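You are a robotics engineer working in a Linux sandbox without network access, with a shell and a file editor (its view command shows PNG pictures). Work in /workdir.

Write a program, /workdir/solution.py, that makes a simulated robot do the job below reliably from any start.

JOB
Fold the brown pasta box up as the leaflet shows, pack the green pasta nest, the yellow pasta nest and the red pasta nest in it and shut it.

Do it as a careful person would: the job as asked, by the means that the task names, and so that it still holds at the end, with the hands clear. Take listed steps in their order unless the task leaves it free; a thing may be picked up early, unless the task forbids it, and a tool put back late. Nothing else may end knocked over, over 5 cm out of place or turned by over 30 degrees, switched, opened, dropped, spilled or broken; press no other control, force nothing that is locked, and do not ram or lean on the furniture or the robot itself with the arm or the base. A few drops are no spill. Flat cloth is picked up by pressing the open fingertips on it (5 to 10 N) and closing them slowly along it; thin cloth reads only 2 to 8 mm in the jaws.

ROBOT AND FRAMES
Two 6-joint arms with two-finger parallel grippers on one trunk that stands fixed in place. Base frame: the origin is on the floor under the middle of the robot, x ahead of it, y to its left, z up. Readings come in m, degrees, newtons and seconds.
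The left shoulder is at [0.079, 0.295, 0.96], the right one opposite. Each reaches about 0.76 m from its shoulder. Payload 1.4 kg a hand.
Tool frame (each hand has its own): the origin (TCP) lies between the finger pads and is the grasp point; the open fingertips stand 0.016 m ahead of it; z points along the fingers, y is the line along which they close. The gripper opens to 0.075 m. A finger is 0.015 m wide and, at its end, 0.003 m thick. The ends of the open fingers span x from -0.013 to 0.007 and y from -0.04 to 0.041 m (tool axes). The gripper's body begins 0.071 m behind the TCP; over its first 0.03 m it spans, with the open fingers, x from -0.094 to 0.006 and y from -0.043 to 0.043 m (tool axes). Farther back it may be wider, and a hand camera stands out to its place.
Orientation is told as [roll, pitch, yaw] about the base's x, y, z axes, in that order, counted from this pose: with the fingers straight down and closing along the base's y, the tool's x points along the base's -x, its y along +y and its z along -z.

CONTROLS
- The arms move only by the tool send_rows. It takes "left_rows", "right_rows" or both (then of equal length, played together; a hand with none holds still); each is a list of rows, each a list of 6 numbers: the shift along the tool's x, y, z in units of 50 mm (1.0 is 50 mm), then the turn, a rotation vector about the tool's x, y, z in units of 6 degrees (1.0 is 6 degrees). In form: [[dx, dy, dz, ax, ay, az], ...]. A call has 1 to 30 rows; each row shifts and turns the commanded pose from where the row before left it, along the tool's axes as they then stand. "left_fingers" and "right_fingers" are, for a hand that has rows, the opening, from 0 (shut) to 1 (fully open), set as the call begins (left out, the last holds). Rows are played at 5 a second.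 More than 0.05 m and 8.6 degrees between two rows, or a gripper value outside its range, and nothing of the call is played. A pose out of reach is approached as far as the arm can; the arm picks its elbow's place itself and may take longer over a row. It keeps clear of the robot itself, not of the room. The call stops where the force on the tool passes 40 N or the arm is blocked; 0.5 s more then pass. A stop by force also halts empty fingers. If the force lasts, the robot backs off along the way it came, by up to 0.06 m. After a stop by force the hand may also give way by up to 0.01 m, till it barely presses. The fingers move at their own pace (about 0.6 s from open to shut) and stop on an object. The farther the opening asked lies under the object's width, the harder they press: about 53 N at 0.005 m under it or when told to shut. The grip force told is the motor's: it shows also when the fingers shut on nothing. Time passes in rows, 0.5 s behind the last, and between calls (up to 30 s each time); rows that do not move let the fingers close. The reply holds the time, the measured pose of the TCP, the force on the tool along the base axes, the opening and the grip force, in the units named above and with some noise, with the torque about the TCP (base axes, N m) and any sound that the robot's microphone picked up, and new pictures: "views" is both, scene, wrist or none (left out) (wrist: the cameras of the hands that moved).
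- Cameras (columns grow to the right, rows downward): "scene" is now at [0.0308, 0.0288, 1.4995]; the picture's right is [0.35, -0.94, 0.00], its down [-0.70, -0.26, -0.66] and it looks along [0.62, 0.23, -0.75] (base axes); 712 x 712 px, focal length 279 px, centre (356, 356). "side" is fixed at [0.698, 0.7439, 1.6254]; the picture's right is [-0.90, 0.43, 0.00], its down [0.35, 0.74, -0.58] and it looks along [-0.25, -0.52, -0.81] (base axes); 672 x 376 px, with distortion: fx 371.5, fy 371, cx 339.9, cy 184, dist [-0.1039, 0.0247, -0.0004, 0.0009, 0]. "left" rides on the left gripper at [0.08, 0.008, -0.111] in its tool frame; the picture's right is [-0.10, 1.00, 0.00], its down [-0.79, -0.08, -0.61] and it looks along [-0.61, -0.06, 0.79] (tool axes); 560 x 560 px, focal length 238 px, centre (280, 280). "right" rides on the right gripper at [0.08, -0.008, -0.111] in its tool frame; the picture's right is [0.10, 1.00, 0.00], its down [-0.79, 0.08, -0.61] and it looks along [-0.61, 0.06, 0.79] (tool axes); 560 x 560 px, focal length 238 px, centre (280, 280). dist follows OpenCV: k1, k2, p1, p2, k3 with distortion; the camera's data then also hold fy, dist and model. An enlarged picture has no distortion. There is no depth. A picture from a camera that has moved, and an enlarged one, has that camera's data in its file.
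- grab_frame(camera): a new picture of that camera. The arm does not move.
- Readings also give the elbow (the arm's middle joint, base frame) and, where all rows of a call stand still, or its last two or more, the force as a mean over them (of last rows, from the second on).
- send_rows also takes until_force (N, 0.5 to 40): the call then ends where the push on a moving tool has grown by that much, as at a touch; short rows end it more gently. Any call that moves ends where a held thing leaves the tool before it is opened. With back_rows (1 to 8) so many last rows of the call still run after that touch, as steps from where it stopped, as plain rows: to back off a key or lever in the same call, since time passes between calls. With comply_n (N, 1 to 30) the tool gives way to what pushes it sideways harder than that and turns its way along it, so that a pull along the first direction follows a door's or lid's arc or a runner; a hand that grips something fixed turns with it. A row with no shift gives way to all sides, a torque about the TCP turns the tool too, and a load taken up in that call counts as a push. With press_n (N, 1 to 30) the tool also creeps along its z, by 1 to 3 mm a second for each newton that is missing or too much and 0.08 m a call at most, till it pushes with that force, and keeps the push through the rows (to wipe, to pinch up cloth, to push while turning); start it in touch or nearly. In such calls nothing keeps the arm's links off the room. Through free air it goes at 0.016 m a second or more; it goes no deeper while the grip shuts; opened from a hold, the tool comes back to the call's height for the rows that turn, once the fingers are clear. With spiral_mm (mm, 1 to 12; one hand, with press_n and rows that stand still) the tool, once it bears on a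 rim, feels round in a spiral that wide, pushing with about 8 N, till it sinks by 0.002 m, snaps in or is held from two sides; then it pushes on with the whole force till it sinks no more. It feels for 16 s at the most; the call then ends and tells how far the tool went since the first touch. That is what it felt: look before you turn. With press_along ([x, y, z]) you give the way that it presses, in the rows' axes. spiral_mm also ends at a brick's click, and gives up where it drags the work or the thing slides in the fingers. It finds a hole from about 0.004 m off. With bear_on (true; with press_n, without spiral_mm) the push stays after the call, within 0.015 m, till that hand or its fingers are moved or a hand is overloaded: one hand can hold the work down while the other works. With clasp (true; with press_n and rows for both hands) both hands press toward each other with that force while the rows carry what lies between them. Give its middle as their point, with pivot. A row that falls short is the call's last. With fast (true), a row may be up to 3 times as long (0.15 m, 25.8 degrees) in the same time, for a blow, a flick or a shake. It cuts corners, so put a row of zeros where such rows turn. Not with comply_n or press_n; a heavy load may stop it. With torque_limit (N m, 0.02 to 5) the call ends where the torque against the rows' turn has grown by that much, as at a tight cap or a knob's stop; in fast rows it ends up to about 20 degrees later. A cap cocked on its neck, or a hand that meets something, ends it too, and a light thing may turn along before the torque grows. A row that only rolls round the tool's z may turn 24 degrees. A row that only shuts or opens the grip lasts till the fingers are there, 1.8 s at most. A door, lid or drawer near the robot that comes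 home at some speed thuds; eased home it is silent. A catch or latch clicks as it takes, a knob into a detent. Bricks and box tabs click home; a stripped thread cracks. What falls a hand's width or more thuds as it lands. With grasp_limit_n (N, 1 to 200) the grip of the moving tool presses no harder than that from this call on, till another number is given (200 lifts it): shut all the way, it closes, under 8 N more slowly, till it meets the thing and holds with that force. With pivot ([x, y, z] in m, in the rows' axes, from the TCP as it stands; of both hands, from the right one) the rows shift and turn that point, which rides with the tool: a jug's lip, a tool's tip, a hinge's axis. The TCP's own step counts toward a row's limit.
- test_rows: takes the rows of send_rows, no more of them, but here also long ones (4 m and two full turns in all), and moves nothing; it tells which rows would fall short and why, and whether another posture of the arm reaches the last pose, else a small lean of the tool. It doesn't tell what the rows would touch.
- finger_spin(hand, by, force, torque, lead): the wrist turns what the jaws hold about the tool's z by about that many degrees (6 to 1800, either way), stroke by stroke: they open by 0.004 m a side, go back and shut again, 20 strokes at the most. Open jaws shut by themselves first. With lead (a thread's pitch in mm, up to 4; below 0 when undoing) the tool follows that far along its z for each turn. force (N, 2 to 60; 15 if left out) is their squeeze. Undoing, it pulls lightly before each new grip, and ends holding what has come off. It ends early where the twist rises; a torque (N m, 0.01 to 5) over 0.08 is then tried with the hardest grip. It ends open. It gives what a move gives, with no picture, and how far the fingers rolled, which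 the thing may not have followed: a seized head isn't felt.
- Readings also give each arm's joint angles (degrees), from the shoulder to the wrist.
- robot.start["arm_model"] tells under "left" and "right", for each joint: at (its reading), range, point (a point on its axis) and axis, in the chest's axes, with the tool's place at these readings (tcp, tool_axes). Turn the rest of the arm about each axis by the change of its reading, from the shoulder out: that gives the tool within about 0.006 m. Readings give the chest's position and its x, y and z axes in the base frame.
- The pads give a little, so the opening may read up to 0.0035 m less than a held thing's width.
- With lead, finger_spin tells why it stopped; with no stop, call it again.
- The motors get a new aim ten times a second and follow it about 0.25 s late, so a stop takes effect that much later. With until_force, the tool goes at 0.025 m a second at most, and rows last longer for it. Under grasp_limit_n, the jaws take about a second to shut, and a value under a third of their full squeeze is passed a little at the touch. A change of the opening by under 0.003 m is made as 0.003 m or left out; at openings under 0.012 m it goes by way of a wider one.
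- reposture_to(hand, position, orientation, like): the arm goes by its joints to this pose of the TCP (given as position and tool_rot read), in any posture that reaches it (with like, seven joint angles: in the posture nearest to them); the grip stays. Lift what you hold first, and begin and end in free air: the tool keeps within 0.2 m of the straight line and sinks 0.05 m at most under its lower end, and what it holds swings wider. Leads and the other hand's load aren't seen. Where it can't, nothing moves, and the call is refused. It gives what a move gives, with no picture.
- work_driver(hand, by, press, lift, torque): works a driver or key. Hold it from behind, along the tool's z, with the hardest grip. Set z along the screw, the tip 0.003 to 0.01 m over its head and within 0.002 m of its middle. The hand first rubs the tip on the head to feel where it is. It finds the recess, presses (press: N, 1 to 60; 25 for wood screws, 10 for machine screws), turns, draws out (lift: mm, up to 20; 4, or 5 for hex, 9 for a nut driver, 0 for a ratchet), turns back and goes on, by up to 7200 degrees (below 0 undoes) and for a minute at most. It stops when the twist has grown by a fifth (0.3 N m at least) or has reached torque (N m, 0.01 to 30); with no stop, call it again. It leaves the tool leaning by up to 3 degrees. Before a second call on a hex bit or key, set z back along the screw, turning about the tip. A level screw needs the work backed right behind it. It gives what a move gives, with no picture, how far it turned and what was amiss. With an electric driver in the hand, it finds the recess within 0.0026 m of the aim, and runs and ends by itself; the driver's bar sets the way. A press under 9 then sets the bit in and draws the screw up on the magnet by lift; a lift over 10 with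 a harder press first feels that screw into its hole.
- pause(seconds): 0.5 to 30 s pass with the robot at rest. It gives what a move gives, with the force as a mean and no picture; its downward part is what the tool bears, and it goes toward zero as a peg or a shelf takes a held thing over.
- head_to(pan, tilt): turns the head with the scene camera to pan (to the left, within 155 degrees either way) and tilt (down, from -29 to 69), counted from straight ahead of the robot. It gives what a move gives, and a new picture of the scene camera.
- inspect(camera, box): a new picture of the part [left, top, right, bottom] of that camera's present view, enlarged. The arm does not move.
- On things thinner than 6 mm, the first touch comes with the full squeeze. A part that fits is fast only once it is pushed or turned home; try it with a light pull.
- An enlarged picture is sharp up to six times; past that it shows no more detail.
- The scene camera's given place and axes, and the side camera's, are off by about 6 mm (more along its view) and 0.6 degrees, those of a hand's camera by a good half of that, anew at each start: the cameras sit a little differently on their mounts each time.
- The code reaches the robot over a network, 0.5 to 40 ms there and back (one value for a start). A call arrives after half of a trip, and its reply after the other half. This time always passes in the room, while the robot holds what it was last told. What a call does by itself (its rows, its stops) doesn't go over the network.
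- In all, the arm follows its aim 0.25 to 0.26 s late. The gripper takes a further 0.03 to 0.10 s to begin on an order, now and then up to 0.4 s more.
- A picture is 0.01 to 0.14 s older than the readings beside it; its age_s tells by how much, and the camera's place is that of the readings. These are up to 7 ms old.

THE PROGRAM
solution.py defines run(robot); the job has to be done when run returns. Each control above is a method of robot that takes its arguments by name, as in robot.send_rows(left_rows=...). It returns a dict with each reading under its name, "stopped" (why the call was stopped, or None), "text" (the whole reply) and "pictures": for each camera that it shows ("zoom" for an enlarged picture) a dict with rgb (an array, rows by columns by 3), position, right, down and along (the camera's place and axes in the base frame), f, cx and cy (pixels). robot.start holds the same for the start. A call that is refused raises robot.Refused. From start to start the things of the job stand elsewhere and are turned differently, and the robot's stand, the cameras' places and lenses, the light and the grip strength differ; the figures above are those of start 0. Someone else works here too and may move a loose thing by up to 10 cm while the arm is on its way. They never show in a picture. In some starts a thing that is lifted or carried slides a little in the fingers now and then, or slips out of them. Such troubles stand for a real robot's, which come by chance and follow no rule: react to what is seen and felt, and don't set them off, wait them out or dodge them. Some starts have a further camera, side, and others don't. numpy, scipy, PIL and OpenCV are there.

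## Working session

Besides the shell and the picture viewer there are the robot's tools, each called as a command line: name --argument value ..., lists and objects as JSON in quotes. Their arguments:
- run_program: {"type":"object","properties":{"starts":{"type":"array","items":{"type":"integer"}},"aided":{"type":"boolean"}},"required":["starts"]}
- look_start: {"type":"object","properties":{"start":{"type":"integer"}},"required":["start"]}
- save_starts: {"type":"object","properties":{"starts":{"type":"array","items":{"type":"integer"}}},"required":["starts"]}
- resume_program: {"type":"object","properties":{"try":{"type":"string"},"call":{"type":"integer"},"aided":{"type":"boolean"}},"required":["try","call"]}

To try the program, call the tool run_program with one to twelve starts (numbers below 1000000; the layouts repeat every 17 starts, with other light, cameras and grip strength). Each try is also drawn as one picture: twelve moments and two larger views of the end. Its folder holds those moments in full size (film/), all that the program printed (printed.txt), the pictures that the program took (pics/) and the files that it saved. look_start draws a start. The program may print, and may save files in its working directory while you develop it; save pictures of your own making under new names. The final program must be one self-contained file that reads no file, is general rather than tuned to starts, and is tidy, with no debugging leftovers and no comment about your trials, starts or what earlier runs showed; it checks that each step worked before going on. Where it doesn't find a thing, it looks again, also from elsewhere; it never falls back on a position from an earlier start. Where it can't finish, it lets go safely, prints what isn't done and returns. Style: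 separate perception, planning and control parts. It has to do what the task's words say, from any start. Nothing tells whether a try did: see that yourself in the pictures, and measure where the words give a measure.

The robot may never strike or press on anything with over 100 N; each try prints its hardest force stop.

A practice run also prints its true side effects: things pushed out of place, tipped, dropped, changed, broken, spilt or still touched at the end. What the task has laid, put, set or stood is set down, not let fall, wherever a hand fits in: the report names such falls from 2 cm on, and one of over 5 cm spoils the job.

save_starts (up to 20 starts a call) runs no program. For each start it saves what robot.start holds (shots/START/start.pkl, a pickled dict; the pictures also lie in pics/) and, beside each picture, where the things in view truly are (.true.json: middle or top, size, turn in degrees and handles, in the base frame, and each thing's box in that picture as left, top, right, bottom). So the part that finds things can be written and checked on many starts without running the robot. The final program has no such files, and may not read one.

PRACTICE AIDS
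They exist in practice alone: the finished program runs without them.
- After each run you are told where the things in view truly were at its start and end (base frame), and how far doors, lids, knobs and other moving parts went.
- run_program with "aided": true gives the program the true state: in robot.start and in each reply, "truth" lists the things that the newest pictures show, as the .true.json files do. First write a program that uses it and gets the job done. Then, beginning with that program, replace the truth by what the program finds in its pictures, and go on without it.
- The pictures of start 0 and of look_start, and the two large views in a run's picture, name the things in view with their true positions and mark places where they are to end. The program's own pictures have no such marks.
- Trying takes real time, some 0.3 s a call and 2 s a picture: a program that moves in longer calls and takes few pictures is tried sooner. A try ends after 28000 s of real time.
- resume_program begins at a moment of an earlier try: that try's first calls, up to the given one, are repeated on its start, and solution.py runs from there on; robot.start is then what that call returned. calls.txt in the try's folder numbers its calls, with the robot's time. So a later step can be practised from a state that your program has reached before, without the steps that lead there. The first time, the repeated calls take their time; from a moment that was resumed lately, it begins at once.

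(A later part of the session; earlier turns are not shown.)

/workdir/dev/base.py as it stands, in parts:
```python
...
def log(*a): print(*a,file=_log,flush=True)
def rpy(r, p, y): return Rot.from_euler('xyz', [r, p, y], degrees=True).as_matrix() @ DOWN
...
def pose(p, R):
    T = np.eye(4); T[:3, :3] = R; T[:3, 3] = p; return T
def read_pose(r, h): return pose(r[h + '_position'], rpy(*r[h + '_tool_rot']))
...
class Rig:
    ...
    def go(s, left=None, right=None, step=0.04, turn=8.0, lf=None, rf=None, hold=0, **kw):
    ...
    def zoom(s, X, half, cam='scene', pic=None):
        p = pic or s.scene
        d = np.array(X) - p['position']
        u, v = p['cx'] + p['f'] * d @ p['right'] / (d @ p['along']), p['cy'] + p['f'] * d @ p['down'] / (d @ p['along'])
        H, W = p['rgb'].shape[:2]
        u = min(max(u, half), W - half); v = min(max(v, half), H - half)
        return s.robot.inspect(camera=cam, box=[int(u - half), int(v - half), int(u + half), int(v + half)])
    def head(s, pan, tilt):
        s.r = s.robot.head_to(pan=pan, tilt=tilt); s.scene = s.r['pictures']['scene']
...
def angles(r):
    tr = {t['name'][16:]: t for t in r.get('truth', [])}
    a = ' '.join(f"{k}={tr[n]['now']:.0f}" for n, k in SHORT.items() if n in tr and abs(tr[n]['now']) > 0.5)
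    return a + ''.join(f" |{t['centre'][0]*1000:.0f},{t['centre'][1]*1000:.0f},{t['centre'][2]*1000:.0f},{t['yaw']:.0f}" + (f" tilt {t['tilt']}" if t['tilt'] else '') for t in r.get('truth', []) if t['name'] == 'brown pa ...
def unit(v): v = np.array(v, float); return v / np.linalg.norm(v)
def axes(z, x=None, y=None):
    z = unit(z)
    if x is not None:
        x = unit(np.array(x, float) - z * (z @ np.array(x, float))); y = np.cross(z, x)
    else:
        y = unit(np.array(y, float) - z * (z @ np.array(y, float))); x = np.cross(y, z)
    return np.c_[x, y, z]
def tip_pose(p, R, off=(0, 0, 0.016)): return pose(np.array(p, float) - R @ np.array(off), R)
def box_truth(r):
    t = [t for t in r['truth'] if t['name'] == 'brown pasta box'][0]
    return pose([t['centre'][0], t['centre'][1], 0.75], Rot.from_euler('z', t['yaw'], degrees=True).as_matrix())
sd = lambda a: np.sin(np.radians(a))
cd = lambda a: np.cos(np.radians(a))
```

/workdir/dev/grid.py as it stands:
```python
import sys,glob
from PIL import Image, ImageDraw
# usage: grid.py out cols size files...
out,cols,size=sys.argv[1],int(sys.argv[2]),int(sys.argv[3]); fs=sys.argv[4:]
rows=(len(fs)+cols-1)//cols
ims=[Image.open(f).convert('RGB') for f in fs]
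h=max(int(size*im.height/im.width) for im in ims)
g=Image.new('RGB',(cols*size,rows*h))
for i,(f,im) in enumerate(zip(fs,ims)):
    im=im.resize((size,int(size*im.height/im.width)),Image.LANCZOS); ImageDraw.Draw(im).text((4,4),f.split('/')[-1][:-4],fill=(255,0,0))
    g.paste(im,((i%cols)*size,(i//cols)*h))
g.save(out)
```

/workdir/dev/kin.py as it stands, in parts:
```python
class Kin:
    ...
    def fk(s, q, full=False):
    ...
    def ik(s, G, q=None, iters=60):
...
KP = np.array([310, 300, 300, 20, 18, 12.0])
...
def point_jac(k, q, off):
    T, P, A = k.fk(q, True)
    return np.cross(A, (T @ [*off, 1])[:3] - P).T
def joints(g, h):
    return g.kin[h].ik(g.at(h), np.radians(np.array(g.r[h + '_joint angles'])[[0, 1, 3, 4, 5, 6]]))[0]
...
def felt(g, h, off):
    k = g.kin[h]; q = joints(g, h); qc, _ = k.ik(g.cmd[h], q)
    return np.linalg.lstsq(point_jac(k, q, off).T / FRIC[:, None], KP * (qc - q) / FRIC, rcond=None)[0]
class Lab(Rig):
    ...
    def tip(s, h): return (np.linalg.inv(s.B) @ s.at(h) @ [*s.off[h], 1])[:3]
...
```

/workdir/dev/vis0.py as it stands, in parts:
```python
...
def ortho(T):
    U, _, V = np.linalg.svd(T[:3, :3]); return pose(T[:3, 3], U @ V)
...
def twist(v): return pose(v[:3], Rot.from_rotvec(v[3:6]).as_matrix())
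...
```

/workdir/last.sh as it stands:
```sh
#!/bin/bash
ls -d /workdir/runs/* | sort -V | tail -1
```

View /tmp/a.png

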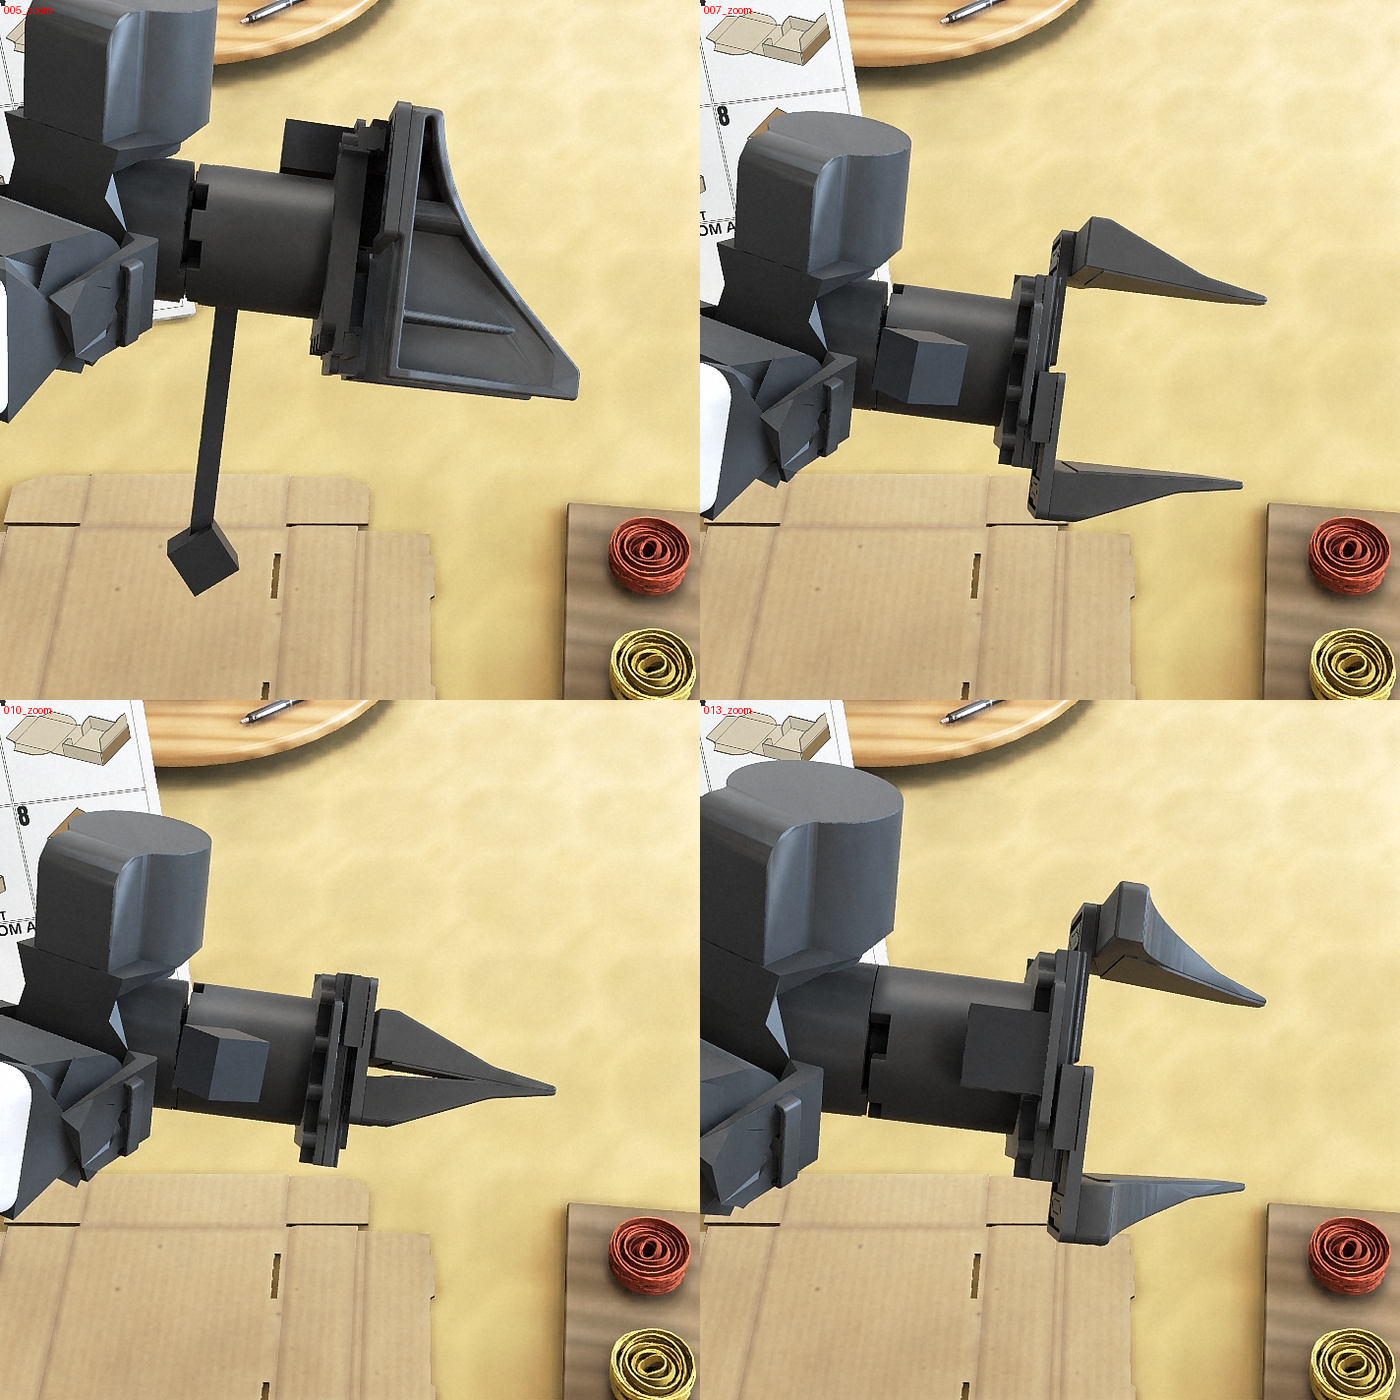

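```bash
cd /workdir
cat > /tmp/f2.py <<'E'
import os; os.chdir('/tmp')
exec(open('/workdir/dev/base.py').read()); exec(open('/workdir/dev/kin.py').read()); exec(open('/workdir/dev/vis0.py').read())
from scipy.optimize import least_squares
B,start,data=pickle.load(open('/workdir/runs/012_start9/data.pkl','rb'))
cal=pickle.load(open('/tmp/cal.pkl','rb'))
def lg(T): return np.r_[T[:3,3],Rot.from_matrix(T[:3,:3]).as_rotvec()]
out={}
for hh in ('left','right'):
    k=Kin(start,hh); D=[]; Ms=[np.linalg.inv(read_pose(r,h))@C0 for h,r,C0,C,A in cal if h==hh]
    M=ortho(np.mean(Ms,0)); M[:3,3]=[0.08,0.0075 if hh=='left' else -0.0075,-0.111]
    for h,r,C0,C,A in cal:
        if h!=hh: continue
        T=read_pose(r,h); q=np.radians(np.array(r[h+'_joint angles'])[[0,1,3,4,5,6]])
        q1,_=k.ik(T,q)
        Tt,P,Ax=k.fk(q1,True); com=(Tt@[-0.04,0,-0.1,1])[:3]
        ms=[(com,1.0,6),((P[4]+P[3])/2,0.5,4),((P[2]+P[3])/2,1.0,3),((P[1]+P[2])/2,1.4,2)]
        tg=np.array([sum(Ax[i]@np.cross(c-P[i],[0,0,-9.81*m]) for c,m,n in ms if i<n) for i in range(6)])
        S=np.linalg.inv(A)+np.diag(np.r_[[0.0002]*3,[0.0012]*3]**2)
        D.append((q1,M,C,np.linalg.cholesky(np.linalg.inv(S)).T,tg))
    O=pose(k.pt[0],np.eye(3)); Oi=np.linalg.inv(O)
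    for use in ('ocB','ocBt','ocsB','ocsbB','ocsBg','ocsBl'):
        def model(x,q,M,tg):
            qq=q+x[:6]+x[12:18]*tg+x[18:24]*np.tanh(tg/0.03)+x[30:36]*(q-k.q0)
            p0=k.pt.copy(); T0=k.T0.copy()
            d1=(p0[2]-p0[1])*x[36]; d2=(p0[3]-p0[2])*x[37]
            k.pt=p0+np.array([0*d1,0*d1,d1,d1+d2,d1+d2,d1+d2]); k.T0=pose(T0[:3,3]+d1+d2,T0[:3,:3])
            F=k.fk(qq); k.pt=p0; k.T0=T0
            return O@twist(x[24:30])@Oi@F@M@twist(x[6:12])
        e=1e-6
        sig=np.r_[[0.04]*6,[0.003]*3,[0.007]*3,np.r_[1e-6,.003,.003,.03,.03,.03]*(1 if 's' in use else 1e-4),[0.01 if 'b' in use else 1e-6]*6,[0.01]*3,[0.01 if 't' in use else e]*2,e,[0.03 if 'g' in use else 1e-6]*6,[0.02 if 'l' in use else e]*2]
        def res(z): return np.r_[np.concatenate([L@lg(np.linalg.inv(C)@model(z*sig,q,M,tg)) for q,M,C,L,tg in D]),z]
        o=least_squares(res,np.zeros(38),loss='soft_l1'); x=o.x*sig
        e=np.array([((model(x,q,M,tg)@np.linalg.inv(M)@[0,0,.016,1])-(C@np.linalg.inv(M)@[0,0,.016,1]))[:3]*1000 for q,M,C,L,tg in D])
        print(use,round(o.cost,1),'tip rms',e.std(0).round(2),'off',np.degrees(x[:6]).round(2),'cam',(x[6:9]*1000).round(1),np.degrees(x[9:12]).round(2),'\n   comp',np.degrees(x[12:18]).round(2),'bl',np.degrees(x[18:24]).round(2),'B',(x[24:27]*1000).round(1),np.degrees(x[27:30]).round(2),'g',x[30:].round(3))
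        if use=='ocB': print(e.round(1).T); out[hh]=x
print({h:(list(x[:6].round(5)),list(x[24:27].round(5))) for h,x in out.items()})
E
python3 /tmp/f2.py | sed 's/np.float64//g'
```

```text
ocB 98.7 tip rms [0.83 1.02 1.13] off [-0.26  0.39 -0.39 -3.71 -0.35  1.66] cam [-0.   2.7 -4.3] [ 0.3  -0.02 -0.07] 
   comp [-0.  0.  0.  0.  0. -0.] bl [ 0.  0. -0.  0.  0. -0.] B [-17.9   1.1   1.1] [ 0. -0. -0.] g [-0.  0. -0. -0. -0.  0.  0. -0.]
[[ 1.2 -0.8 -0.5  0.8  0.1  0.5 -0.1  1.2 -1.4  0.6  0.6  0.5  0.3 -0.1 -1.5  0.1 -1.4  0.1]
 [ 0.7 -1.3 -0.5  1.8  0.1  0.3  0.8  1.9  0.1 -0.9  0.3 -2.2  1.3  0.2 -0.7  0.5 -0.3  0.8]
 [-1.1 -1.   0.1  0.4 -1.4  0.3 -1.  -0.8 -4.5  0.1  0.7 -2.2 -0.5 -0.7 -0.2 -0.4 -0.3 -0.8]]
ocBt 92.7 tip rms [0.81 0.99 1.07] off [-0.18 -0.3  -0.12 -3.9  -0.45  1.76] cam [ 0.3  1.9 -3.7] [ 0.33 -0.06 -0.12] 
   comp [-0.  0.  0.  0.  0. -0.] bl [ 0.  0.  0.  0.  0. -0.] B [-17.7   1.5   2.9] [ 0.46  0.4  -0.  ] g [ 0.  0. -0. -0. -0.  0.  0. -0.]
ocsB 69.8 tip rms [0.65 0.95 1.06] off [-0.2  -0.84 -0.19 -3.68 -0.46  1.7 ] cam [ 0.3 -0.  -1.2] [ 0.33 -0.03 -0.09] 
   comp [-0.    0.05  0.05  0.69  1.63 -2.02] bl [ 0. -0. -0.  0.  0. -0.] B [-16.5   1.4   2.8] [ 0. -0.  0.] g [-0.  0. -0.  0. -0.  0. -0. -0.]
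ocsbB 67.6 tip rms [0.66 0.96 1.03] off [-0.2  -0.69 -0.16 -3.75 -0.47  1.68] cam [ 0.3  0.1 -1.1] [ 0.37 -0.03 -0.09] 
   comp [ 0.    0.05  0.04  0.61  1.51 -0.01] bl [-0.   -0.04 -0.01  0.04  0.04 -0.21] B [-16.7   1.5   3.2] [ 0. -0. -0.] g [-0. -0. -0.  0. -0.  0. -0. -0.]
ocsBg 60.4 tip rms [0.64 0.88 0.92] off [-0.27  0.5   0.36 -4.16 -0.51  1.74] cam [ 0.3  0.5 -1.5] [ 0.26  0.02 -0.05] 
   comp [-0.   -0.08  0.01  1.11 -0.16 -0.45] bl [-0. -0.  0. -0.  0. -0.] B [-16.4   1.    5.1] [ 0. -0.  0.] g [-0.002  0.007 -0.005  0.006 -0.02   0.001  0.    -0.   ]
ocsBl 64.9 tip rms [0.59 0.84 0.96] off [-0.18 -0.5  -0.11 -3.4  -0.47  1.71] cam [ 0.5  1.6 -2.6] [ 0.33 -0.04 -0.11] 
   comp [ 0.    0.03 -0.04  0.68  1.63 -2.11] bl [ 0.  0. -0.  0.  0. -0.] B [-13.8  -0.2  -0.2] [ 0. -0. -0.] g [ 0.     0.    -0.     0.    -0.     0.    -0.004 -0.012]
ocB 90.4 tip rms [1.55 1.51 0.98] off [ 0.7   1.64 -1.76  0.38  1.93  0.76] cam [-0.8  0.8 -1.7] [0.02 0.44 0.43] 
   comp [-0.  0. -0.  0. -0.  0.] bl [ 0.  0.  0. -0. -0.  0.] B [-4.1 -2.3 -1. ] [-0. -0.  0.] g [ 0.  0.  0. -0.  0. -0.  0.  0.]
[[ 0.2 -2.6  0.8 -1.3 -0.5  2.3 -0.2  1.1 -3.8  0.3 -0.  -0.7]
 [-0.2  2.4 -1.2  2.3 -0.7 -0.5 -0.1 -1.4  3.2 -1.5 -0.   1. ]
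 [ 0.3 -0.7 -1.5 -0.  -0.6  1.7 -0.2 -0.7 -0.7  2.2  0.  -0. ]]
ocBt 84.5 tip rms [1.52 1.42 0.76] off [ 0.7   1.96 -1.65  0.46  1.6   0.9 ] cam [-0.7  0.4 -1.4] [-0.01  0.4   0.41] 
   comp [-0. -0. -0.  0. -0.  0.] bl [ 0. -0. -0. -0.  0.  0.] B [-3.  -2.2 -1.6] [ 0.06 -0.63  0.  ] g [ 0. -0.  0. -0.  0. -0.  0.  0.]
ocsB 87.6 tip rms [1.54 1.45 0.95] off [ 0.82  1.3  -1.47  0.65  2.03  0.86] cam [-0.9  1.1 -1.9] [0.05 0.43 0.45] 
   comp [-0.    0.03 -0.12  0.11 -0.65  0.58] bl [ 0.  0. -0. -0.  0.  0.] B [-3.8 -3.2 -3.3] [-0. -0. -0.] g [ 0. -0.  0. -0.  0. -0. -0.  0.]
ocsbB 85.7 tip rms [1.47 1.47 0.93] off [ 0.71  1.03 -1.34  0.72  1.9   0.76] cam [-0.9  1.4 -2.2] [0.07 0.48 0.48] 
   comp [-0.    0.03 -0.11  0.06 -1.58  0.02] bl [-0.    0.06 -0.07  0.04  0.25  0.1 ] B [-4.  -2.2 -4.6] [-0. -0.  0.] g [ 0. -0.  0. -0.  0. -0.  0.  0.]
ocsBg 83.7 tip rms [1.49 1.56 0.84] off [ 0.57 -0.54 -1.77  1.21  2.02  0.82] cam [-0.8  0.7 -1.8] [0.07 0.44 0.45] 
   comp [ 0.    0.18 -0.05 -0.2  -0.55 -0.12] bl [ 0. -0.  0. -0.  0. -0.] B [-2.9 -2.  -5.8] [-0. -0.  0.] g [ 0.006 -0.009  0.008 -0.001  0.002 -0.001  0.    -0.   ]
ocsBl 85.5 tip rms [1.49 1.43 0.93] off [ 0.79  0.47 -1.35  0.53  2.02  0.82] cam [-0.9  0.3 -1.3] [0.02 0.45 0.47] 
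   comp [ 0.    0.06  0.01 -0.05 -0.57  0.63] bl [-0.  0. -0. -0.  0.  0.] B [-4.8 -3.9 -1.6] [-0. -0. -0.] g [ 0.    -0.     0.    -0.     0.    -0.     0.002  0.014]
{'left': ([(-0.00447), (0.00674), (-0.00689), (-0.06468), (-0.00612), (0.02893)], [(-0.01792), (0.00113), (0.00113)]), 'right': ([(0.0122), (0.02865), (-0.03072), (0.0067), (0.03364), (0.01326)], [(-0.00406), (-0.0023), (-0.00101)])}
```

```bash
cd /workdir; cat > dev/lab.py <<'E'
CAL={'left': ([-0.00447, 0.00674, -0.00689, -0.06468, -0.00612, 0.02893], [-0.01792, 0.00113, 0.00113]), 'right': ([0.0122, 0.02865, -0.03072, 0.0067, 0.03364, 0.01326], [-0.00406, -0.0023, -0.00101])}
MODEL=pickle.load(open('/workdir/shots/9/start.pkl','rb'))
Rx=lambda a:Rot.from_euler('x',a,degrees=True).as_matrix()
Ry=lambda a:Rot.from_euler('y',a,degrees=True).as_matrix()
Rz=lambda a:Rot.from_euler('z',a,degrees=True).as_matrix()
def about(p,R): return pose(np.array(p)-R@np.array(p),R)
class L2(Rig):
    """poses are true poses in the box frame, mm for points"""
    def __init__(s,robot):
        Rig.__init__(s,robot); s.kin={h:Kin(MODEL,h) for h in CAL}; s.track(); s.dz={h:0 for h in CAL}
        s.scene=None
    def track(s):
        if any(t['name']=='brown pasta box' for t in s.r['truth']): s.B=box_truth(s.r)
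    def q(s,h): return joints(s,h)
    def true(s,h):
        T=s.kin[h].fk(s.q(h)+CAL[h][0]); T[:3,3]+=CAL[h][1]; T[2,3]-=s.dz[h]; return np.linalg.inv(s.B)@T
    def pt(s,h,off=(0,0,16)): return (s.true(h)@[*(np.array(off)/1000),1])[:3]*1000
    def C(s,h,p,R,off=(0,0,16),F=(0,0,0),M=(0,0,0)):
        k=s.kin[h]; off=np.array(off)/1000; G=s.B@tip_pose(np.array(p)/1000,R,off); G[:3,3]-=CAL[h][1]; G[2,3]+=s.dz[h]
        q,e=k.ik(G,s.q(h))
        if e>1e-3: q,e=k.ik(G)
        if e>1e-3: log('IK miss',h,round(e,4),np.degrees(q).round())
        _,_,A=k.fk(q,True)
        q=q+(point_jac(k,q,off).T@(s.B[:3,:3]@F)+A@(s.B[:3,:3]@M))/KP-CAL[h][0]
        if np.any(q<k.lim[:,0]) or np.any(q>k.lim[:,1]): log('limit',h,np.degrees(q).round())
        return k.fk(q)
    def jgo(s,h,T,**kw):
        k=s.kin[h]; q0,_=k.ik(s.cmd[h],s.q(h)); q1,e=k.ik(T,q0)
        if e>1e-3: q1,e=k.ik(T)
        n=max(1,int(np.abs(q1-q0).max()/0.1)+1)
        return s.go(**{h:[k.fk(q0+(q1-q0)*(i+1)/n) for i in range(n)]},**kw)
    def say(s,tag,*hs,off=(0,0,16)):
        f=lambda v,k=1:','.join(f'{x:.{k}f}' for x in v)
        log(tag,*[f"{h[0]} p={f(s.pt(h,off))} z={f(s.true(h)[:3,2],2)} F={f(s.B[:3,:3].T@felt(s,h,np.array(off)/1000),0)} g={s.r[h+'_finger_gap']*1000:.1f}/{s.r[h+'_grip_force']:.0f}" for h in hs],angles(s.r), *[l for l in s.r['text'].split('\n') if 'sound' in l or 'click' in l])
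    def look(s,p=(0,0,30),half=70):
        if s.scene is None:
            d=(s.B@[0,0,0,1])[:3]-[0.03,0,1.5]; s.head(float(np.degrees(np.arctan2(d[1],d[0]))),60)
        return s.zoom((s.B@[*(np.array(p)/1000),1])[:3],half)
    def side(s,p=(0,0,30),half=70):
        return s.zoom((s.B@[*(np.array(p)/1000),1])[:3],half,'side',MODEL['pictures']['side'])
    def touch(s,h,p,R,off=(0,0,16),step=2.0):
        p=np.array(p,float)
        while True:
            s.go(**{h:s.C(h,p,R,off)},step=0.005)
            z=s.pt(h,off)[2]
            if z-p[2]>3.5: return z+0.6
            p[2]-=step
    def park(s,h):
        T=s.cmd[h].copy(); T[2,3]=max(T[2,3],0.93); s.go(**{h:T})
        s.jgo(h,pose([0.3,0.42 if h=='left' else -0.35,1.05],rpy(0,0,0)))
E
cat > mk.sh <<'E'
#!/bin/sh
cat dev/base.py dev/kin.py dev/lab.py "$@" > solution.py
E
chmod +x mk.sh
cat > dev/e2.py <<'E'
def crack1(g,h,sx,y,top,N=25,S=15,xi=72):
    R0=axes([0,0,-1],x=[0,1,0]); sy=np.sign(R0[0,1])*sx
    inner=lambda gap:(1,-sy*gap/2,16)
    I=np.array([sx*xi,y,2.6])
    def roll(th):
        E=np.array([91.5+48*cd(th)+1.3*sd(th),1.3+48*sd(th)-1.3*cd(th)])-[xi,2.6]
        return np.degrees(np.arctan2(E[1],E[0])),np.hypot(*E)
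    Rr=lambda r:Ry(-sx*r)@R0
    r0=-2.0
    g.jgo(h,g.C(h,I+[0,0,40],Rr(r0),inner(75)),lf=1,rf=1)
    z=g.touch(h,I+[0,0,8],Rr(r0),inner(75)); log('touch',z); g.dz[h]+=(z-2.6)/1000
    g.go(**{h:g.C(h,I,Rr(r0),inner(75),F=(0,0,-N))},step=0.004,hold=1); g.say('pressed',h,off=inner(75))
    g.go(**{h:g.C(h,I,Rr(r0),inner(67),F=(0,0,-N))},lf=0,rf=0,hold=6,grasp_limit_n=S); g.say('shut',h,off=inner(67)); g.side((sx*110,y,20),40)
    for th in range(5,top+1,5):
        r,gap=roll(th)
        g.go(**{h:g.C(h,I,Rr(r),inner(gap),F=(0,0,-N+4),M=(0,-sx*0.3,0))},turn=2); g.say(f'th{th} r{r:.0f} g{gap:.0f}',h,off=inner(g.r[h+'_finger_gap']*1000))
    g.side((sx*110,y,20),40)
    g.go(**{h:g.C(h,I,Rr(r),inner(gap))},lf=1,rf=1,hold=3)
    g.go(**{h:g.C(h,I+[0,0,70],Rr(r),inner(gap))}); g.say('free',h)
def run(robot):
    g=L2(robot); g.park('right'); g.look()
    crack1(g,'left',1,0,45)
    robot.pause(seconds=10); g.r=robot.pause(seconds=10); g.say('wait','left')
    crack1(g,'left',-1,0,70)
    g.park('left'); g.look()
E
./mk.sh dev/e2.py
```

```text
(no output)
```

run_program --starts '[9]' --aided true

```text
start 9: the program ran to its end; ended at 86 s after 61 calls; force stops 0; side effects: none; picture: runs/013_start9/film.png
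truly, at the start (base frame, m): brown pasta box middle [0.392, 0.069, 0.751], turned 45.0 degrees; green pasta nest middle [0.655, -0.325, 0.771], turned 47.0 degrees; brown pasta box inside top [0.391, 0.07, 0.753], turned 45.0 degrees; yellow pasta nest middle [0.589, -0.264, 0.771], turned 97.0 degrees; red pasta nest middle [0.523, -0.202, 0.771], turned 147.0 degrees; brown pasta box left back ear middle [0.24, 0.058, 0.751], turned to 0.0 degrees (shut 90.0, open 0.0); brown pasta box left side middle [0.31, -0.013, 0.751], turned to 0.0 degrees (shut 90.0, open 0.0); brown pasta box back wall middle [0.321, 0.14, 0.751], turned to -0.0 degrees (shut 90.0, open 0.0); brown pasta box left lid wing middle [0.177, 0.135, 0.751], turned to 0.0 degrees (shut 90.0, open 0.0); brown pasta box lid middle [0.253, 0.208, 0.751], turned to 0.0 degrees (shut 90.0, open 0.0); brown pasta box left front ear middle [0.383, -0.085, 0.751], turned to -0.0 degrees (shut 90.0, open 0.0); brown pasta box front wall middle [0.464, -0.002, 0.751], turned to -0.0 degrees (shut 90.0, open 0.0); pasta board middle [0.589, -0.264, 0.754], turned 47.0 degrees; brown pasta box right back ear middle [0.403, 0.221, 0.751], turned to 0.0 degrees (shut 90.0, open 0.0); brown pasta box wall top middle [0.483, -0.022, 0.751], turned to -0.0 degrees (shut 90.0, open 0.0); brown pasta box lid flap middle [0.189, 0.272, 0.751], turned to 0.0 degrees (shut 90.0, open 0.0)
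truly, at the end (base frame, m): brown pasta box middle [0.389, 0.07, 0.752], turned 45.0 degrees; green pasta nest middle [0.655, -0.325, 0.771], turned 47.0 degrees; brown pasta box inside top [0.388, 0.071, 0.753], turned 45.0 degrees; yellow pasta nest middle [0.589, -0.264, 0.771], turned 97.0 degrees; red pasta nest middle [0.523, -0.202, 0.771], turned 147.0 degrees; box leaflet middle [0.505, 0.453, 0.883], turned -38.0 degrees; brown pasta box right lid wing middle [0.323, 0.285, 0.752], turned to 0.0 degrees (shut 90.0, open 0.0); brown pasta box lid flap middle [0.187, 0.273, 0.752], turned to 0.0 degrees (shut 90.0, open 0.0); brown pasta box right back ear middle [0.4, 0.222, 0.756], turned to 0.0 degrees (shut 90.0, open 0.0); brown pasta box lid middle [0.251, 0.209, 0.751], turned to 0.0 degrees (shut 90.0, open 0.0); brown pasta box left front ear middle [0.379, -0.084, 0.756], turned to 0.0 degrees (shut 90.0, open 0.0); pasta board middle [0.589, -0.264, 0.754], turned 47.0 degrees; brown pasta box back wall middle [0.318, 0.141, 0.751], turned to -0.0 degrees (shut 90.0, open 0.0); brown pasta box right side middle [0.471, 0.151, 0.756], turned to 9.7 degrees (shut 90.0, open 0.0); brown pasta box left lid wing middle [0.174, 0.137, 0.752], turned to 0.0 degrees (shut 90.0, open 0.0)
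truly, parts that move: brown pasta box left back ear turns from 90 (shut) to 0 (open) degrees: 0 at the start, 0 to 0 on the way, 0 at the end; brown pasta box left side turns from 90 (shut) to 0 (open) degrees: 0 at the start, 0 to 27 on the way, 10.1 at the end; brown pasta box back wall turns from 90 (shut) to 0 (open) degrees: -0 at the start, -0 to -0 on the way, -0 at the end; brown pasta box left lid wing turns from 90 (shut) to 0 (open) degrees: 0 at the start, 0 to 0 on the way, 0 at the end; brown pasta box lid turns from 90 (shut) to 0 (open) degrees: 0 at the start, 0 to 0 on the way, 0 at the end; brown pasta box left front ear turns from 90 (shut) to 0 (open) degrees: -0 at the start, -0 to -0 on the way, 0 at the end; brown pasta box front wall turns from 90 (shut) to 0 (open) degrees: -0 at the start, -0 to 0.1 on the way, 0.1 at the end; brown pasta box right back ear turns from 90 (shut) to 0 (open) degrees: 0 at the start, 0 to 0 on the way, 0 at the end
```

```bash
cd /workdir; cat $(./last.sh)/log.txt
```

```text
touch 0.8507177984342745
pressed l p=72.3,1.4,-0.9 z=-0.03,0.01,-1.00 F=0,1,-22 g=74.9/0  |392,69,751,45
shut l p=71.3,2.6,-1.4 z=-0.04,0.01,-1.00 F=0,1,-20 g=66.3/14  |392,69,751,45
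th5 r1 g67 l p=72.0,1.3,-0.3 z=0.02,0.01,-1.00 F=1,1,-18 g=66.3/12 R=5 |392,69,751,45
th10 r5 g67 l p=72.1,1.6,-0.1 z=0.08,0.01,-1.00 F=1,1,-18 g=65.9/11 R=10 |392,69,751,45
th15 r8 g67 l p=72.1,2.1,-0.1 z=0.14,0.00,-0.99 F=1,1,-17 g=65.5/10 R=15 |392,69,751,45
th20 r12 g67 l p=72.0,2.4,-0.3 z=0.21,0.01,-0.98 F=1,0,-17 g=65.2/14 R=20 |392,69,751,45
th25 r16 g66 l p=72.7,2.3,0.3 z=0.27,0.02,-0.96 F=1,-0,-18 g=64.4/10 R=25 |392,69,751,45
th30 r19 g65 l p=80.9,2.6,0.8 z=0.34,0.01,-0.94 F=-0,0,-15 g=50.9/0 R=10 |392,68,751,45
th35 r23 g65 l p=82.8,2.3,1.4 z=0.38,0.01,-0.92 F=1,1,-13 g=33.8/0 R=10 |393,69,751,45
th40 r27 g64 l p=85.8,2.3,2.3 z=0.42,0.00,-0.91 F=2,1,-10 g=17.5/0 R=10 |394,70,751,45
th45 r30 g63 l p=90.7,1.9,2.7 z=0.47,0.00,-0.88 F=0,0,-6 g=0.0/11 R=10 |396,71,751,45
free l p=101.9,-0.2,88.7 z=0.51,0.00,-0.86 F=-2,-0,1 g=75.0/0 R=10 |389,67,752,45
wait l p=101.9,-0.6,89.9 z=0.51,-0.00,-0.86 F=-1,-0,1 g=75.0/0 R=10 |389,67,752,45
touch 2.834157511405224
pressed l p=-72.8,3.4,-0.9 z=0.03,0.01,-1.00 F=-0,1,-20 g=74.9/0 R=10 |389,67,751,45
shut l p=-74.1,3.0,-0.7 z=0.03,0.01,-1.00 F=-0,1,-22 g=70.3/14 R=10 |389,67,751,44
th5 r1 g67 l p=-72.6,2.1,0.1 z=-0.03,0.01,-1.00 F=-1,1,-18 g=70.1/13 L=5 R=10 |389,67,751,44
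th10 r5 g67 l p=-72.7,1.9,0.1 z=-0.09,0.01,-1.00 F=-1,1,-18 g=69.9/11 L=11 R=10 |389,67,751,44
th15 r8 g67 l p=-72.4,1.6,0.4 z=-0.15,0.00,-0.99 F=-1,1,-18 g=69.3/10 L=16 R=10 |389,67,751,44
th20 r12 g67 l p=-72.2,1.4,0.5 z=-0.21,0.00,-0.98 F=-1,1,-18 g=68.8/14 L=21 R=10 |389,67,751,44
th25 r16 g66 l p=-72.4,1.5,0.4 z=-0.28,0.01,-0.96 F=-1,1,-18 g=68.0/9 L=27 R=10 |389,67,751,44
th30 r19 g65 l p=-81.1,1.2,1.1 z=-0.33,0.00,-0.95 F=-2,0,-14 g=38.2/0 L=10 R=10 |388,66,751,44
th35 r23 g65 l p=-84.8,0.8,2.1 z=-0.36,0.00,-0.93 F=-3,0,-11 g=19.6/0 L=10 R=10 |387,64,751,44
th40 r27 g64 l p=-91.5,-0.1,2.7 z=-0.41,-0.00,-0.91 F=-3,0,-6 g=0.0/32 L=10 R=10 |385,62,751,44
th45 r30 g63 l p=-91.0,-0.2,2.6 z=-0.47,-0.00,-0.88 F=-1,0,-5 g=0.0/32 L=10 R=10 |385,62,751,44
th50 r34 g62 l p=-89.4,-0.6,2.4 z=-0.52,-0.00,-0.85 F=-0,-0,-5 g=0.0/32 L=10 R=10 |385,62,751,44
th55 r38 g61 l p=-88.5,-0.4,2.8 z=-0.58,-0.01,-0.82 F=1,0,-4 g=0.0/32 L=10 R=10 |385,62,751,44
th60 r42 g60 l p=-87.1,-0.8,2.8 z=-0.63,-0.00,-0.78 F=2,0,-4 g=0.0/32 L=10 R=10 |385,62,751,44
th65 r45 g58 l p=-84.7,-1.0,2.8 z=-0.68,-0.00,-0.74 F=2,-0,-5 g=0.0/32 L=10 R=10 |386,63,751,44
th70 r49 g57 l p=-82.5,-0.8,2.5 z=-0.72,0.00,-0.69 F=2,-0,-6 g=0.0/32 L=10 R=10 |386,64,751,44
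free l p=-91.4,-1.3,92.9 z=-0.77,-0.00,-0.64 F=1,1,0 g=75.0/0 L=10 R=10 |389,70,752,45
STOP  ['left hand out of reach, approached as far as the arm can: row 1 (row 1: joint 4 at its end (1 is at the shoulder); short by 0.013 m and 0.0 degrees)']
```

```bash
cd /workdir
cat > /tmp/r.py <<'E'
import os; os.chdir('/tmp')
exec(open('/workdir/dev/base.py').read()); exec(open('/workdir/dev/kin.py').read());exec(open('/workdir/dev/lab.py').read())
import glob
k=Kin(MODEL,'right'); print(np.degrees(k.lim).T)
for t in (0,10,20,30,40,50,55,60,70):
    ok=[d for d in np.arange(0.05,0.8,0.01) if k.ik(pose([0.06+d,-0.3,0.772],rpy(0,-t,0)))[1]<1e-4]; print(t,round(ok[0],2),round(ok[-1],2),end=' | ')
print()
for t in (-10,-15,-20,-25,-30):
    ok=[d for d in np.arange(0.05,0.8,0.01) if k.ik(pose([0.06+d,-0.3,0.772],rpy(0,-t,0)))[1]<1e-4]; print(t,np.round(ok[:1]+ok[-1:],2),end=' | ')
print()
for n in range(17):
    tr={}
    for f in glob.glob(f'/workdir/shots/{n}/pics/*.true.json'):
        d=json.load(open(f))
        for t in (d if isinstance(d,list) else d['things']): tr[t['name']]=t
    b=tr['brown pasta box']; s=f"{n} box {b['centre'][:2]} {b['yaw']:.0f} "; c=np.array(b['centre']); R=Rz(b['yaw'])
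    for col in ('green','yellow','red'):
        if col+' pasta nest' in tr:
            p=np.array(tr[col+' pasta nest']['centre']); s+=f" {col[0]}{((p-c)@R)[:2].round(2)} L{np.hypot(p[0]-.06,p[1]-.3):.2f} R{np.hypot(p[0]-.06,p[1]+.3):.2f}"
    if 'box leaflet' in tr: s+=f" leaf {((np.array(tr['box leaflet']['centre'])-c)@R)[:2].round(2)}"
    print(s.replace('  ',' '))
E
python3 /tmp/r.py
```

```text
[[-148.  -88.    2.  -88.    2. -118.]
 [ 173.  118.  175.   88.  178.  118.]]
0 0.05 0.48 | 10 0.09 0.53 | 20 0.13 0.57 | 30 0.18 0.61 | 40 0.23 0.65 | 50 0.27 0.69 | 55 0.28 0.7 | 60 0.3 0.72 | 70 0.4 0.74 | 
-10 [0.05 0.44] | -15 [0.05 0.42] | -20 [0.05 0.4 ] | -25 [0.05 0.37] | -30 [0.05 0.35] | 
0 box [0.428, 0.175] 45 g[-0.1 -0.3] L0.65 R0.54 y[-0.01 -0.31] L0.67 R0.63 r[ 0.08 -0.31] L0.71 R0.71
1 box [0.357, 0.104] 45 g[-0.06 -0.33] L0.68 R0.50 y[ 0.03 -0.32] L0.67 R0.58 r[ 0.12 -0.3 ] L0.68 R0.65
2 box [0.322, 0.14] 45 g[-0.08 -0.33] L0.63 R0.46 y[ 0.01 -0.34] L0.64 R0.55 r[ 0.1 -0.34] L0.66 R0.63
3 box [0.476, 0.171] 0 g[-0.12 -0.31] L0.53 R0.33 y[-0.03 -0.32] L0.59 R0.41 r[ 0.06 -0.33] L0.66 R0.49
4 box [0.476, 0.171] 0 g[-0.12 -0.32] L0.54 R0.34 y[-0.03 -0.31] L0.58 R0.42 r[ 0.06 -0.3 ] L0.64 R0.51
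5 box [0.357, 0.104] 45 g[-0.07 -0.32] L0.67 R0.49 y[ 0.02 -0.31] L0.67 R0.57 r[ 0.11 -0.31] L0.68 R0.64
6 box [0.428, 0.104] 45 g[-0.11 -0.32] L0.72 R0.53 y[-0.02 -0.33] L0.73 R0.60 r[ 0.07 -0.33] L0.76 R0.69
7 box [0.463, 0.14] 45 g[-0.12 -0.32] L0.72 R0.56 y[-0.03 -0.31] L0.72 R0.63 r[ 0.05 -0.3 ] L0.73 R0.70
8 box [0.428, 0.034] 45 g[-0.14 -0.3 ] L0.76 R0.49 y[-0.05 -0.3 ] L0.75 R0.55 r[ 0.04 -0.3 ] L0.75 R0.63
9 box [0.392, 0.069] 45 g[-0.09 -0.46] L0.86 R0.60 y[-0.1 -0.37] L0.77 R0.53 r[-0.1 -0.28] L0.68 R0.47
10 box [0.463, 0.069] 45 g[-0.14 -0.32] L0.77 R0.53 y[-0.05 -0.32] L0.77 R0.61 r[ 0.04 -0.32] L0.79 R0.68
11 box [0.476, 0.171] 0 g[-0.06 -0.32] L0.57 R0.39 y[ 0.03 -0.33] L0.64 R0.47 r[ 0.12 -0.33] L0.71 R0.55
12 box [0.357, 0.104] 45 g[-0.11 -0.33] L0.68 R0.46 y[-0.02 -0.33] L0.68 R0.54 r[ 0.07 -0.32] L0.69 R0.62
13 box [0.392, 0.21] 45 g[-0.07 -0.33] L0.63 R0.56 y[ 0.02 -0.32] L0.65 R0.65 r[ 0.11 -0.32] L0.68 R0.73
14 box [0.286, 0.175] 45 g[-0.09 -0.3 ] L0.54 R0.42 y[-0.01 -0.32] L0.57 R0.51 r[ 0.08 -0.34] L0.61 R0.60
15 box [0.476, 0.171] 0 g[-0.07 -0.3 ] L0.55 R0.39 y[ 0.02 -0.3 ] L0.61 R0.47 r[ 0.11 -0.3 ] L0.68 R0.56
16 box [0.428, 0.175] 45 g[-0.1 -0.34] L0.69 R0.56 y[-0.01 -0.33] L0.70 R0.64 r[ 0.08 -0.33] L0.72 R0.72
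```

```bash
cd /workdir; ls runs/013_start9/pics/*zoom.png; python3 dev/grid.py /tmp/a.png 3 450 runs/013_start9/pics/*zoom.png
```

```text
runs/013_start9/pics/004_zoom.png
runs/013_start9/pics/018_zoom.png
runs/013_start9/pics/030_zoom.png
runs/013_start9/pics/050_zoom.png
runs/013_start9/pics/068_zoom.png
runs/013_start9/pics/074_zoom.png
```

View /tmp/a.png

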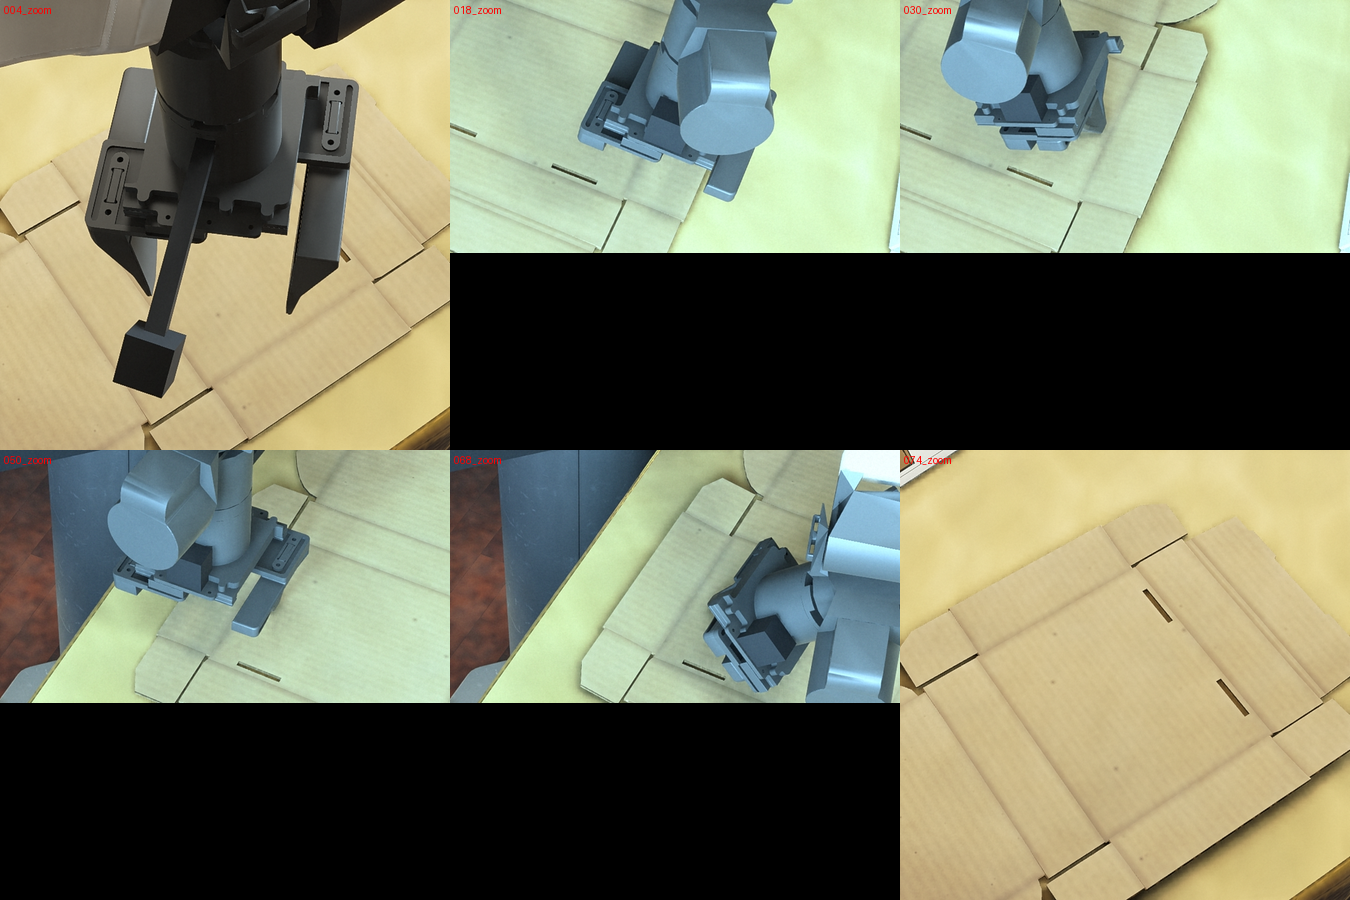

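```bash
cd /workdir; cat > dev/ops.py <<'E'
def rot(ax,a): return Rot.from_rotvec(unit(ax)*a,degrees=True).as_matrix()
UP=np.array([0,0,1.0])
class Lever:
    def __init__(s,g,h,O,d,L,cam,tilt=0,back=21):
        s.g=g; s.h=h; s.O=np.array([*O,1.3]); s.d=np.array([*d,0.0]); s.L=L; s.back=back
        s.ax=np.cross(s.d,UP); x=unit(cam*s.ax)
        s.R0=axes([0,0,-1],x=x)@Ry(tilt); s.sy=np.sign(s.R0[:,1]@s.d); s.tx=1 if abs(tilt)<3 else (5.5 if tilt<0 else -3.5)
        s.I=s.O-s.d*back+[0,0,1.3]
    def shape(s,th,sl):
        E=np.array([s.back+s.L*cd(th)+1.3*sd(th),s.L*sd(th)-1.3*cd(th)-1.3]); n=np.hypot(*E)
        return np.degrees(np.arctan2(E[1],E[0])-np.arcsin(sl/n)),np.sqrt(n*n-sl*sl)
    def off(s,gap): return (s.tx,-s.sy*gap/2,16)
    def R(s,r): return rot(s.ax,r)@s.R0
    def C(s,r,gap,N=0,up=0,M=0): return s.g.C(s.h,s.I+[0,0,up],s.R(r),s.off(gap),F=(0,0,-N),M=s.ax*M)
    def go(s,T,f=None,**kw): return s.g.go(**{s.h:T},lf=f,rf=f,**kw)
    def say(s,t): s.g.say(t,s.h,off=s.off(s.g.r[s.h+'_finger_gap']*1000))
    def seat(s,N,gap=75,r=-2):
        s.go(s.C(r,gap,up=5),gap/75,hold=1); s.go([s.C(r,gap),s.C(r,gap,N)],step=0.004); s.say('seat')
    def rise(s,r,gap,up=12):
        s.go(s.C(r,gap+8,10),min(1,(gap+8)/75),hold=1,grasp_limit_n=200); s.go(s.C(r,gap+8,up=up)); s.say('free')
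    def grip(s,th0,th1,S,N,step=3,stages=1):
        sl=s.L*sd(th0)-0.5 if th0 else 0
        s.seat(N)
        s.go(s.C(-2,s.shape(th0,sl)[1],N),0,hold=4,grasp_limit_n=S); s.say('shut')
        for ths in np.array_split(np.linspace(th0,th1,int((th1-th0)/step)+1)[1:],stages):
            s.go([s.C(*s.shape(t,sl),N-3,M=0.3) for t in ths]); s.say(f'th{ths[-1]:.0f}')
        s.rise(*s.shape(th1,sl))
    def finish(s,th0,th1,N):
        sl=s.L*sd(th0)-0.5; r,gap=s.shape(th0,sl)
        s.seat(N,min(75,gap+10)); n=6
        for t in np.linspace(th0,th1,n+1):
            r,gap=s.shape(t,sl); s.go(s.C(r,gap,N,M=0.15),gap/75,grasp_limit_n=200); s.say(f'th{t:.0f} r{r:.0f} g{gap:.0f}')
        s.go(s.C(r,gap+12,10),(gap+12)/75,hold=1)
        s.go([s.C(r-10,gap+12,up=8),s.C(r-15,gap+12,up=70)]); s.say('free')
def now(g,n):
    return [t['now'] for t in g.r['truth'] if t['name']=='brown pasta box '+n][0]
def side(g,h,sx,cam,S=18,top1=26,tilt=0,y=0,top=108):
    v=Lever(g,h,(sx*91.5,y),(sx,0),48,cam*-sx,tilt); n='right side' if sx>0 else 'left side'
    g.jgo(h,v.C(-2,75,up=70),lf=1,rf=1)
    v.grip(0,top1,S,S+8,stages=2)
    g.track(); v.grip(now(g,n),62,12,22,step=4,stages=3)
    g.track(); v.finish(now(g,n),top,20)
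E
cat > dev/e3.py <<'E'
def run(robot):
    g=L2(robot); g.park('right'); g.look(); g.dz['left']=-0.0015
    side(g,'left',1,1,S=20,top1=30)
    g.track(); side(g,'left',-1,1,S=15,top1=25,tilt=-20)
    g.go(left=pose(g.cmd['left'][:3,3]+[0,0.1,0.08],g.cmd['left'][:3,:3]))
    g.park('left'); g.look()
E
./mk.sh dev/ops.py dev/e3.py
```

```text
(no output)
```

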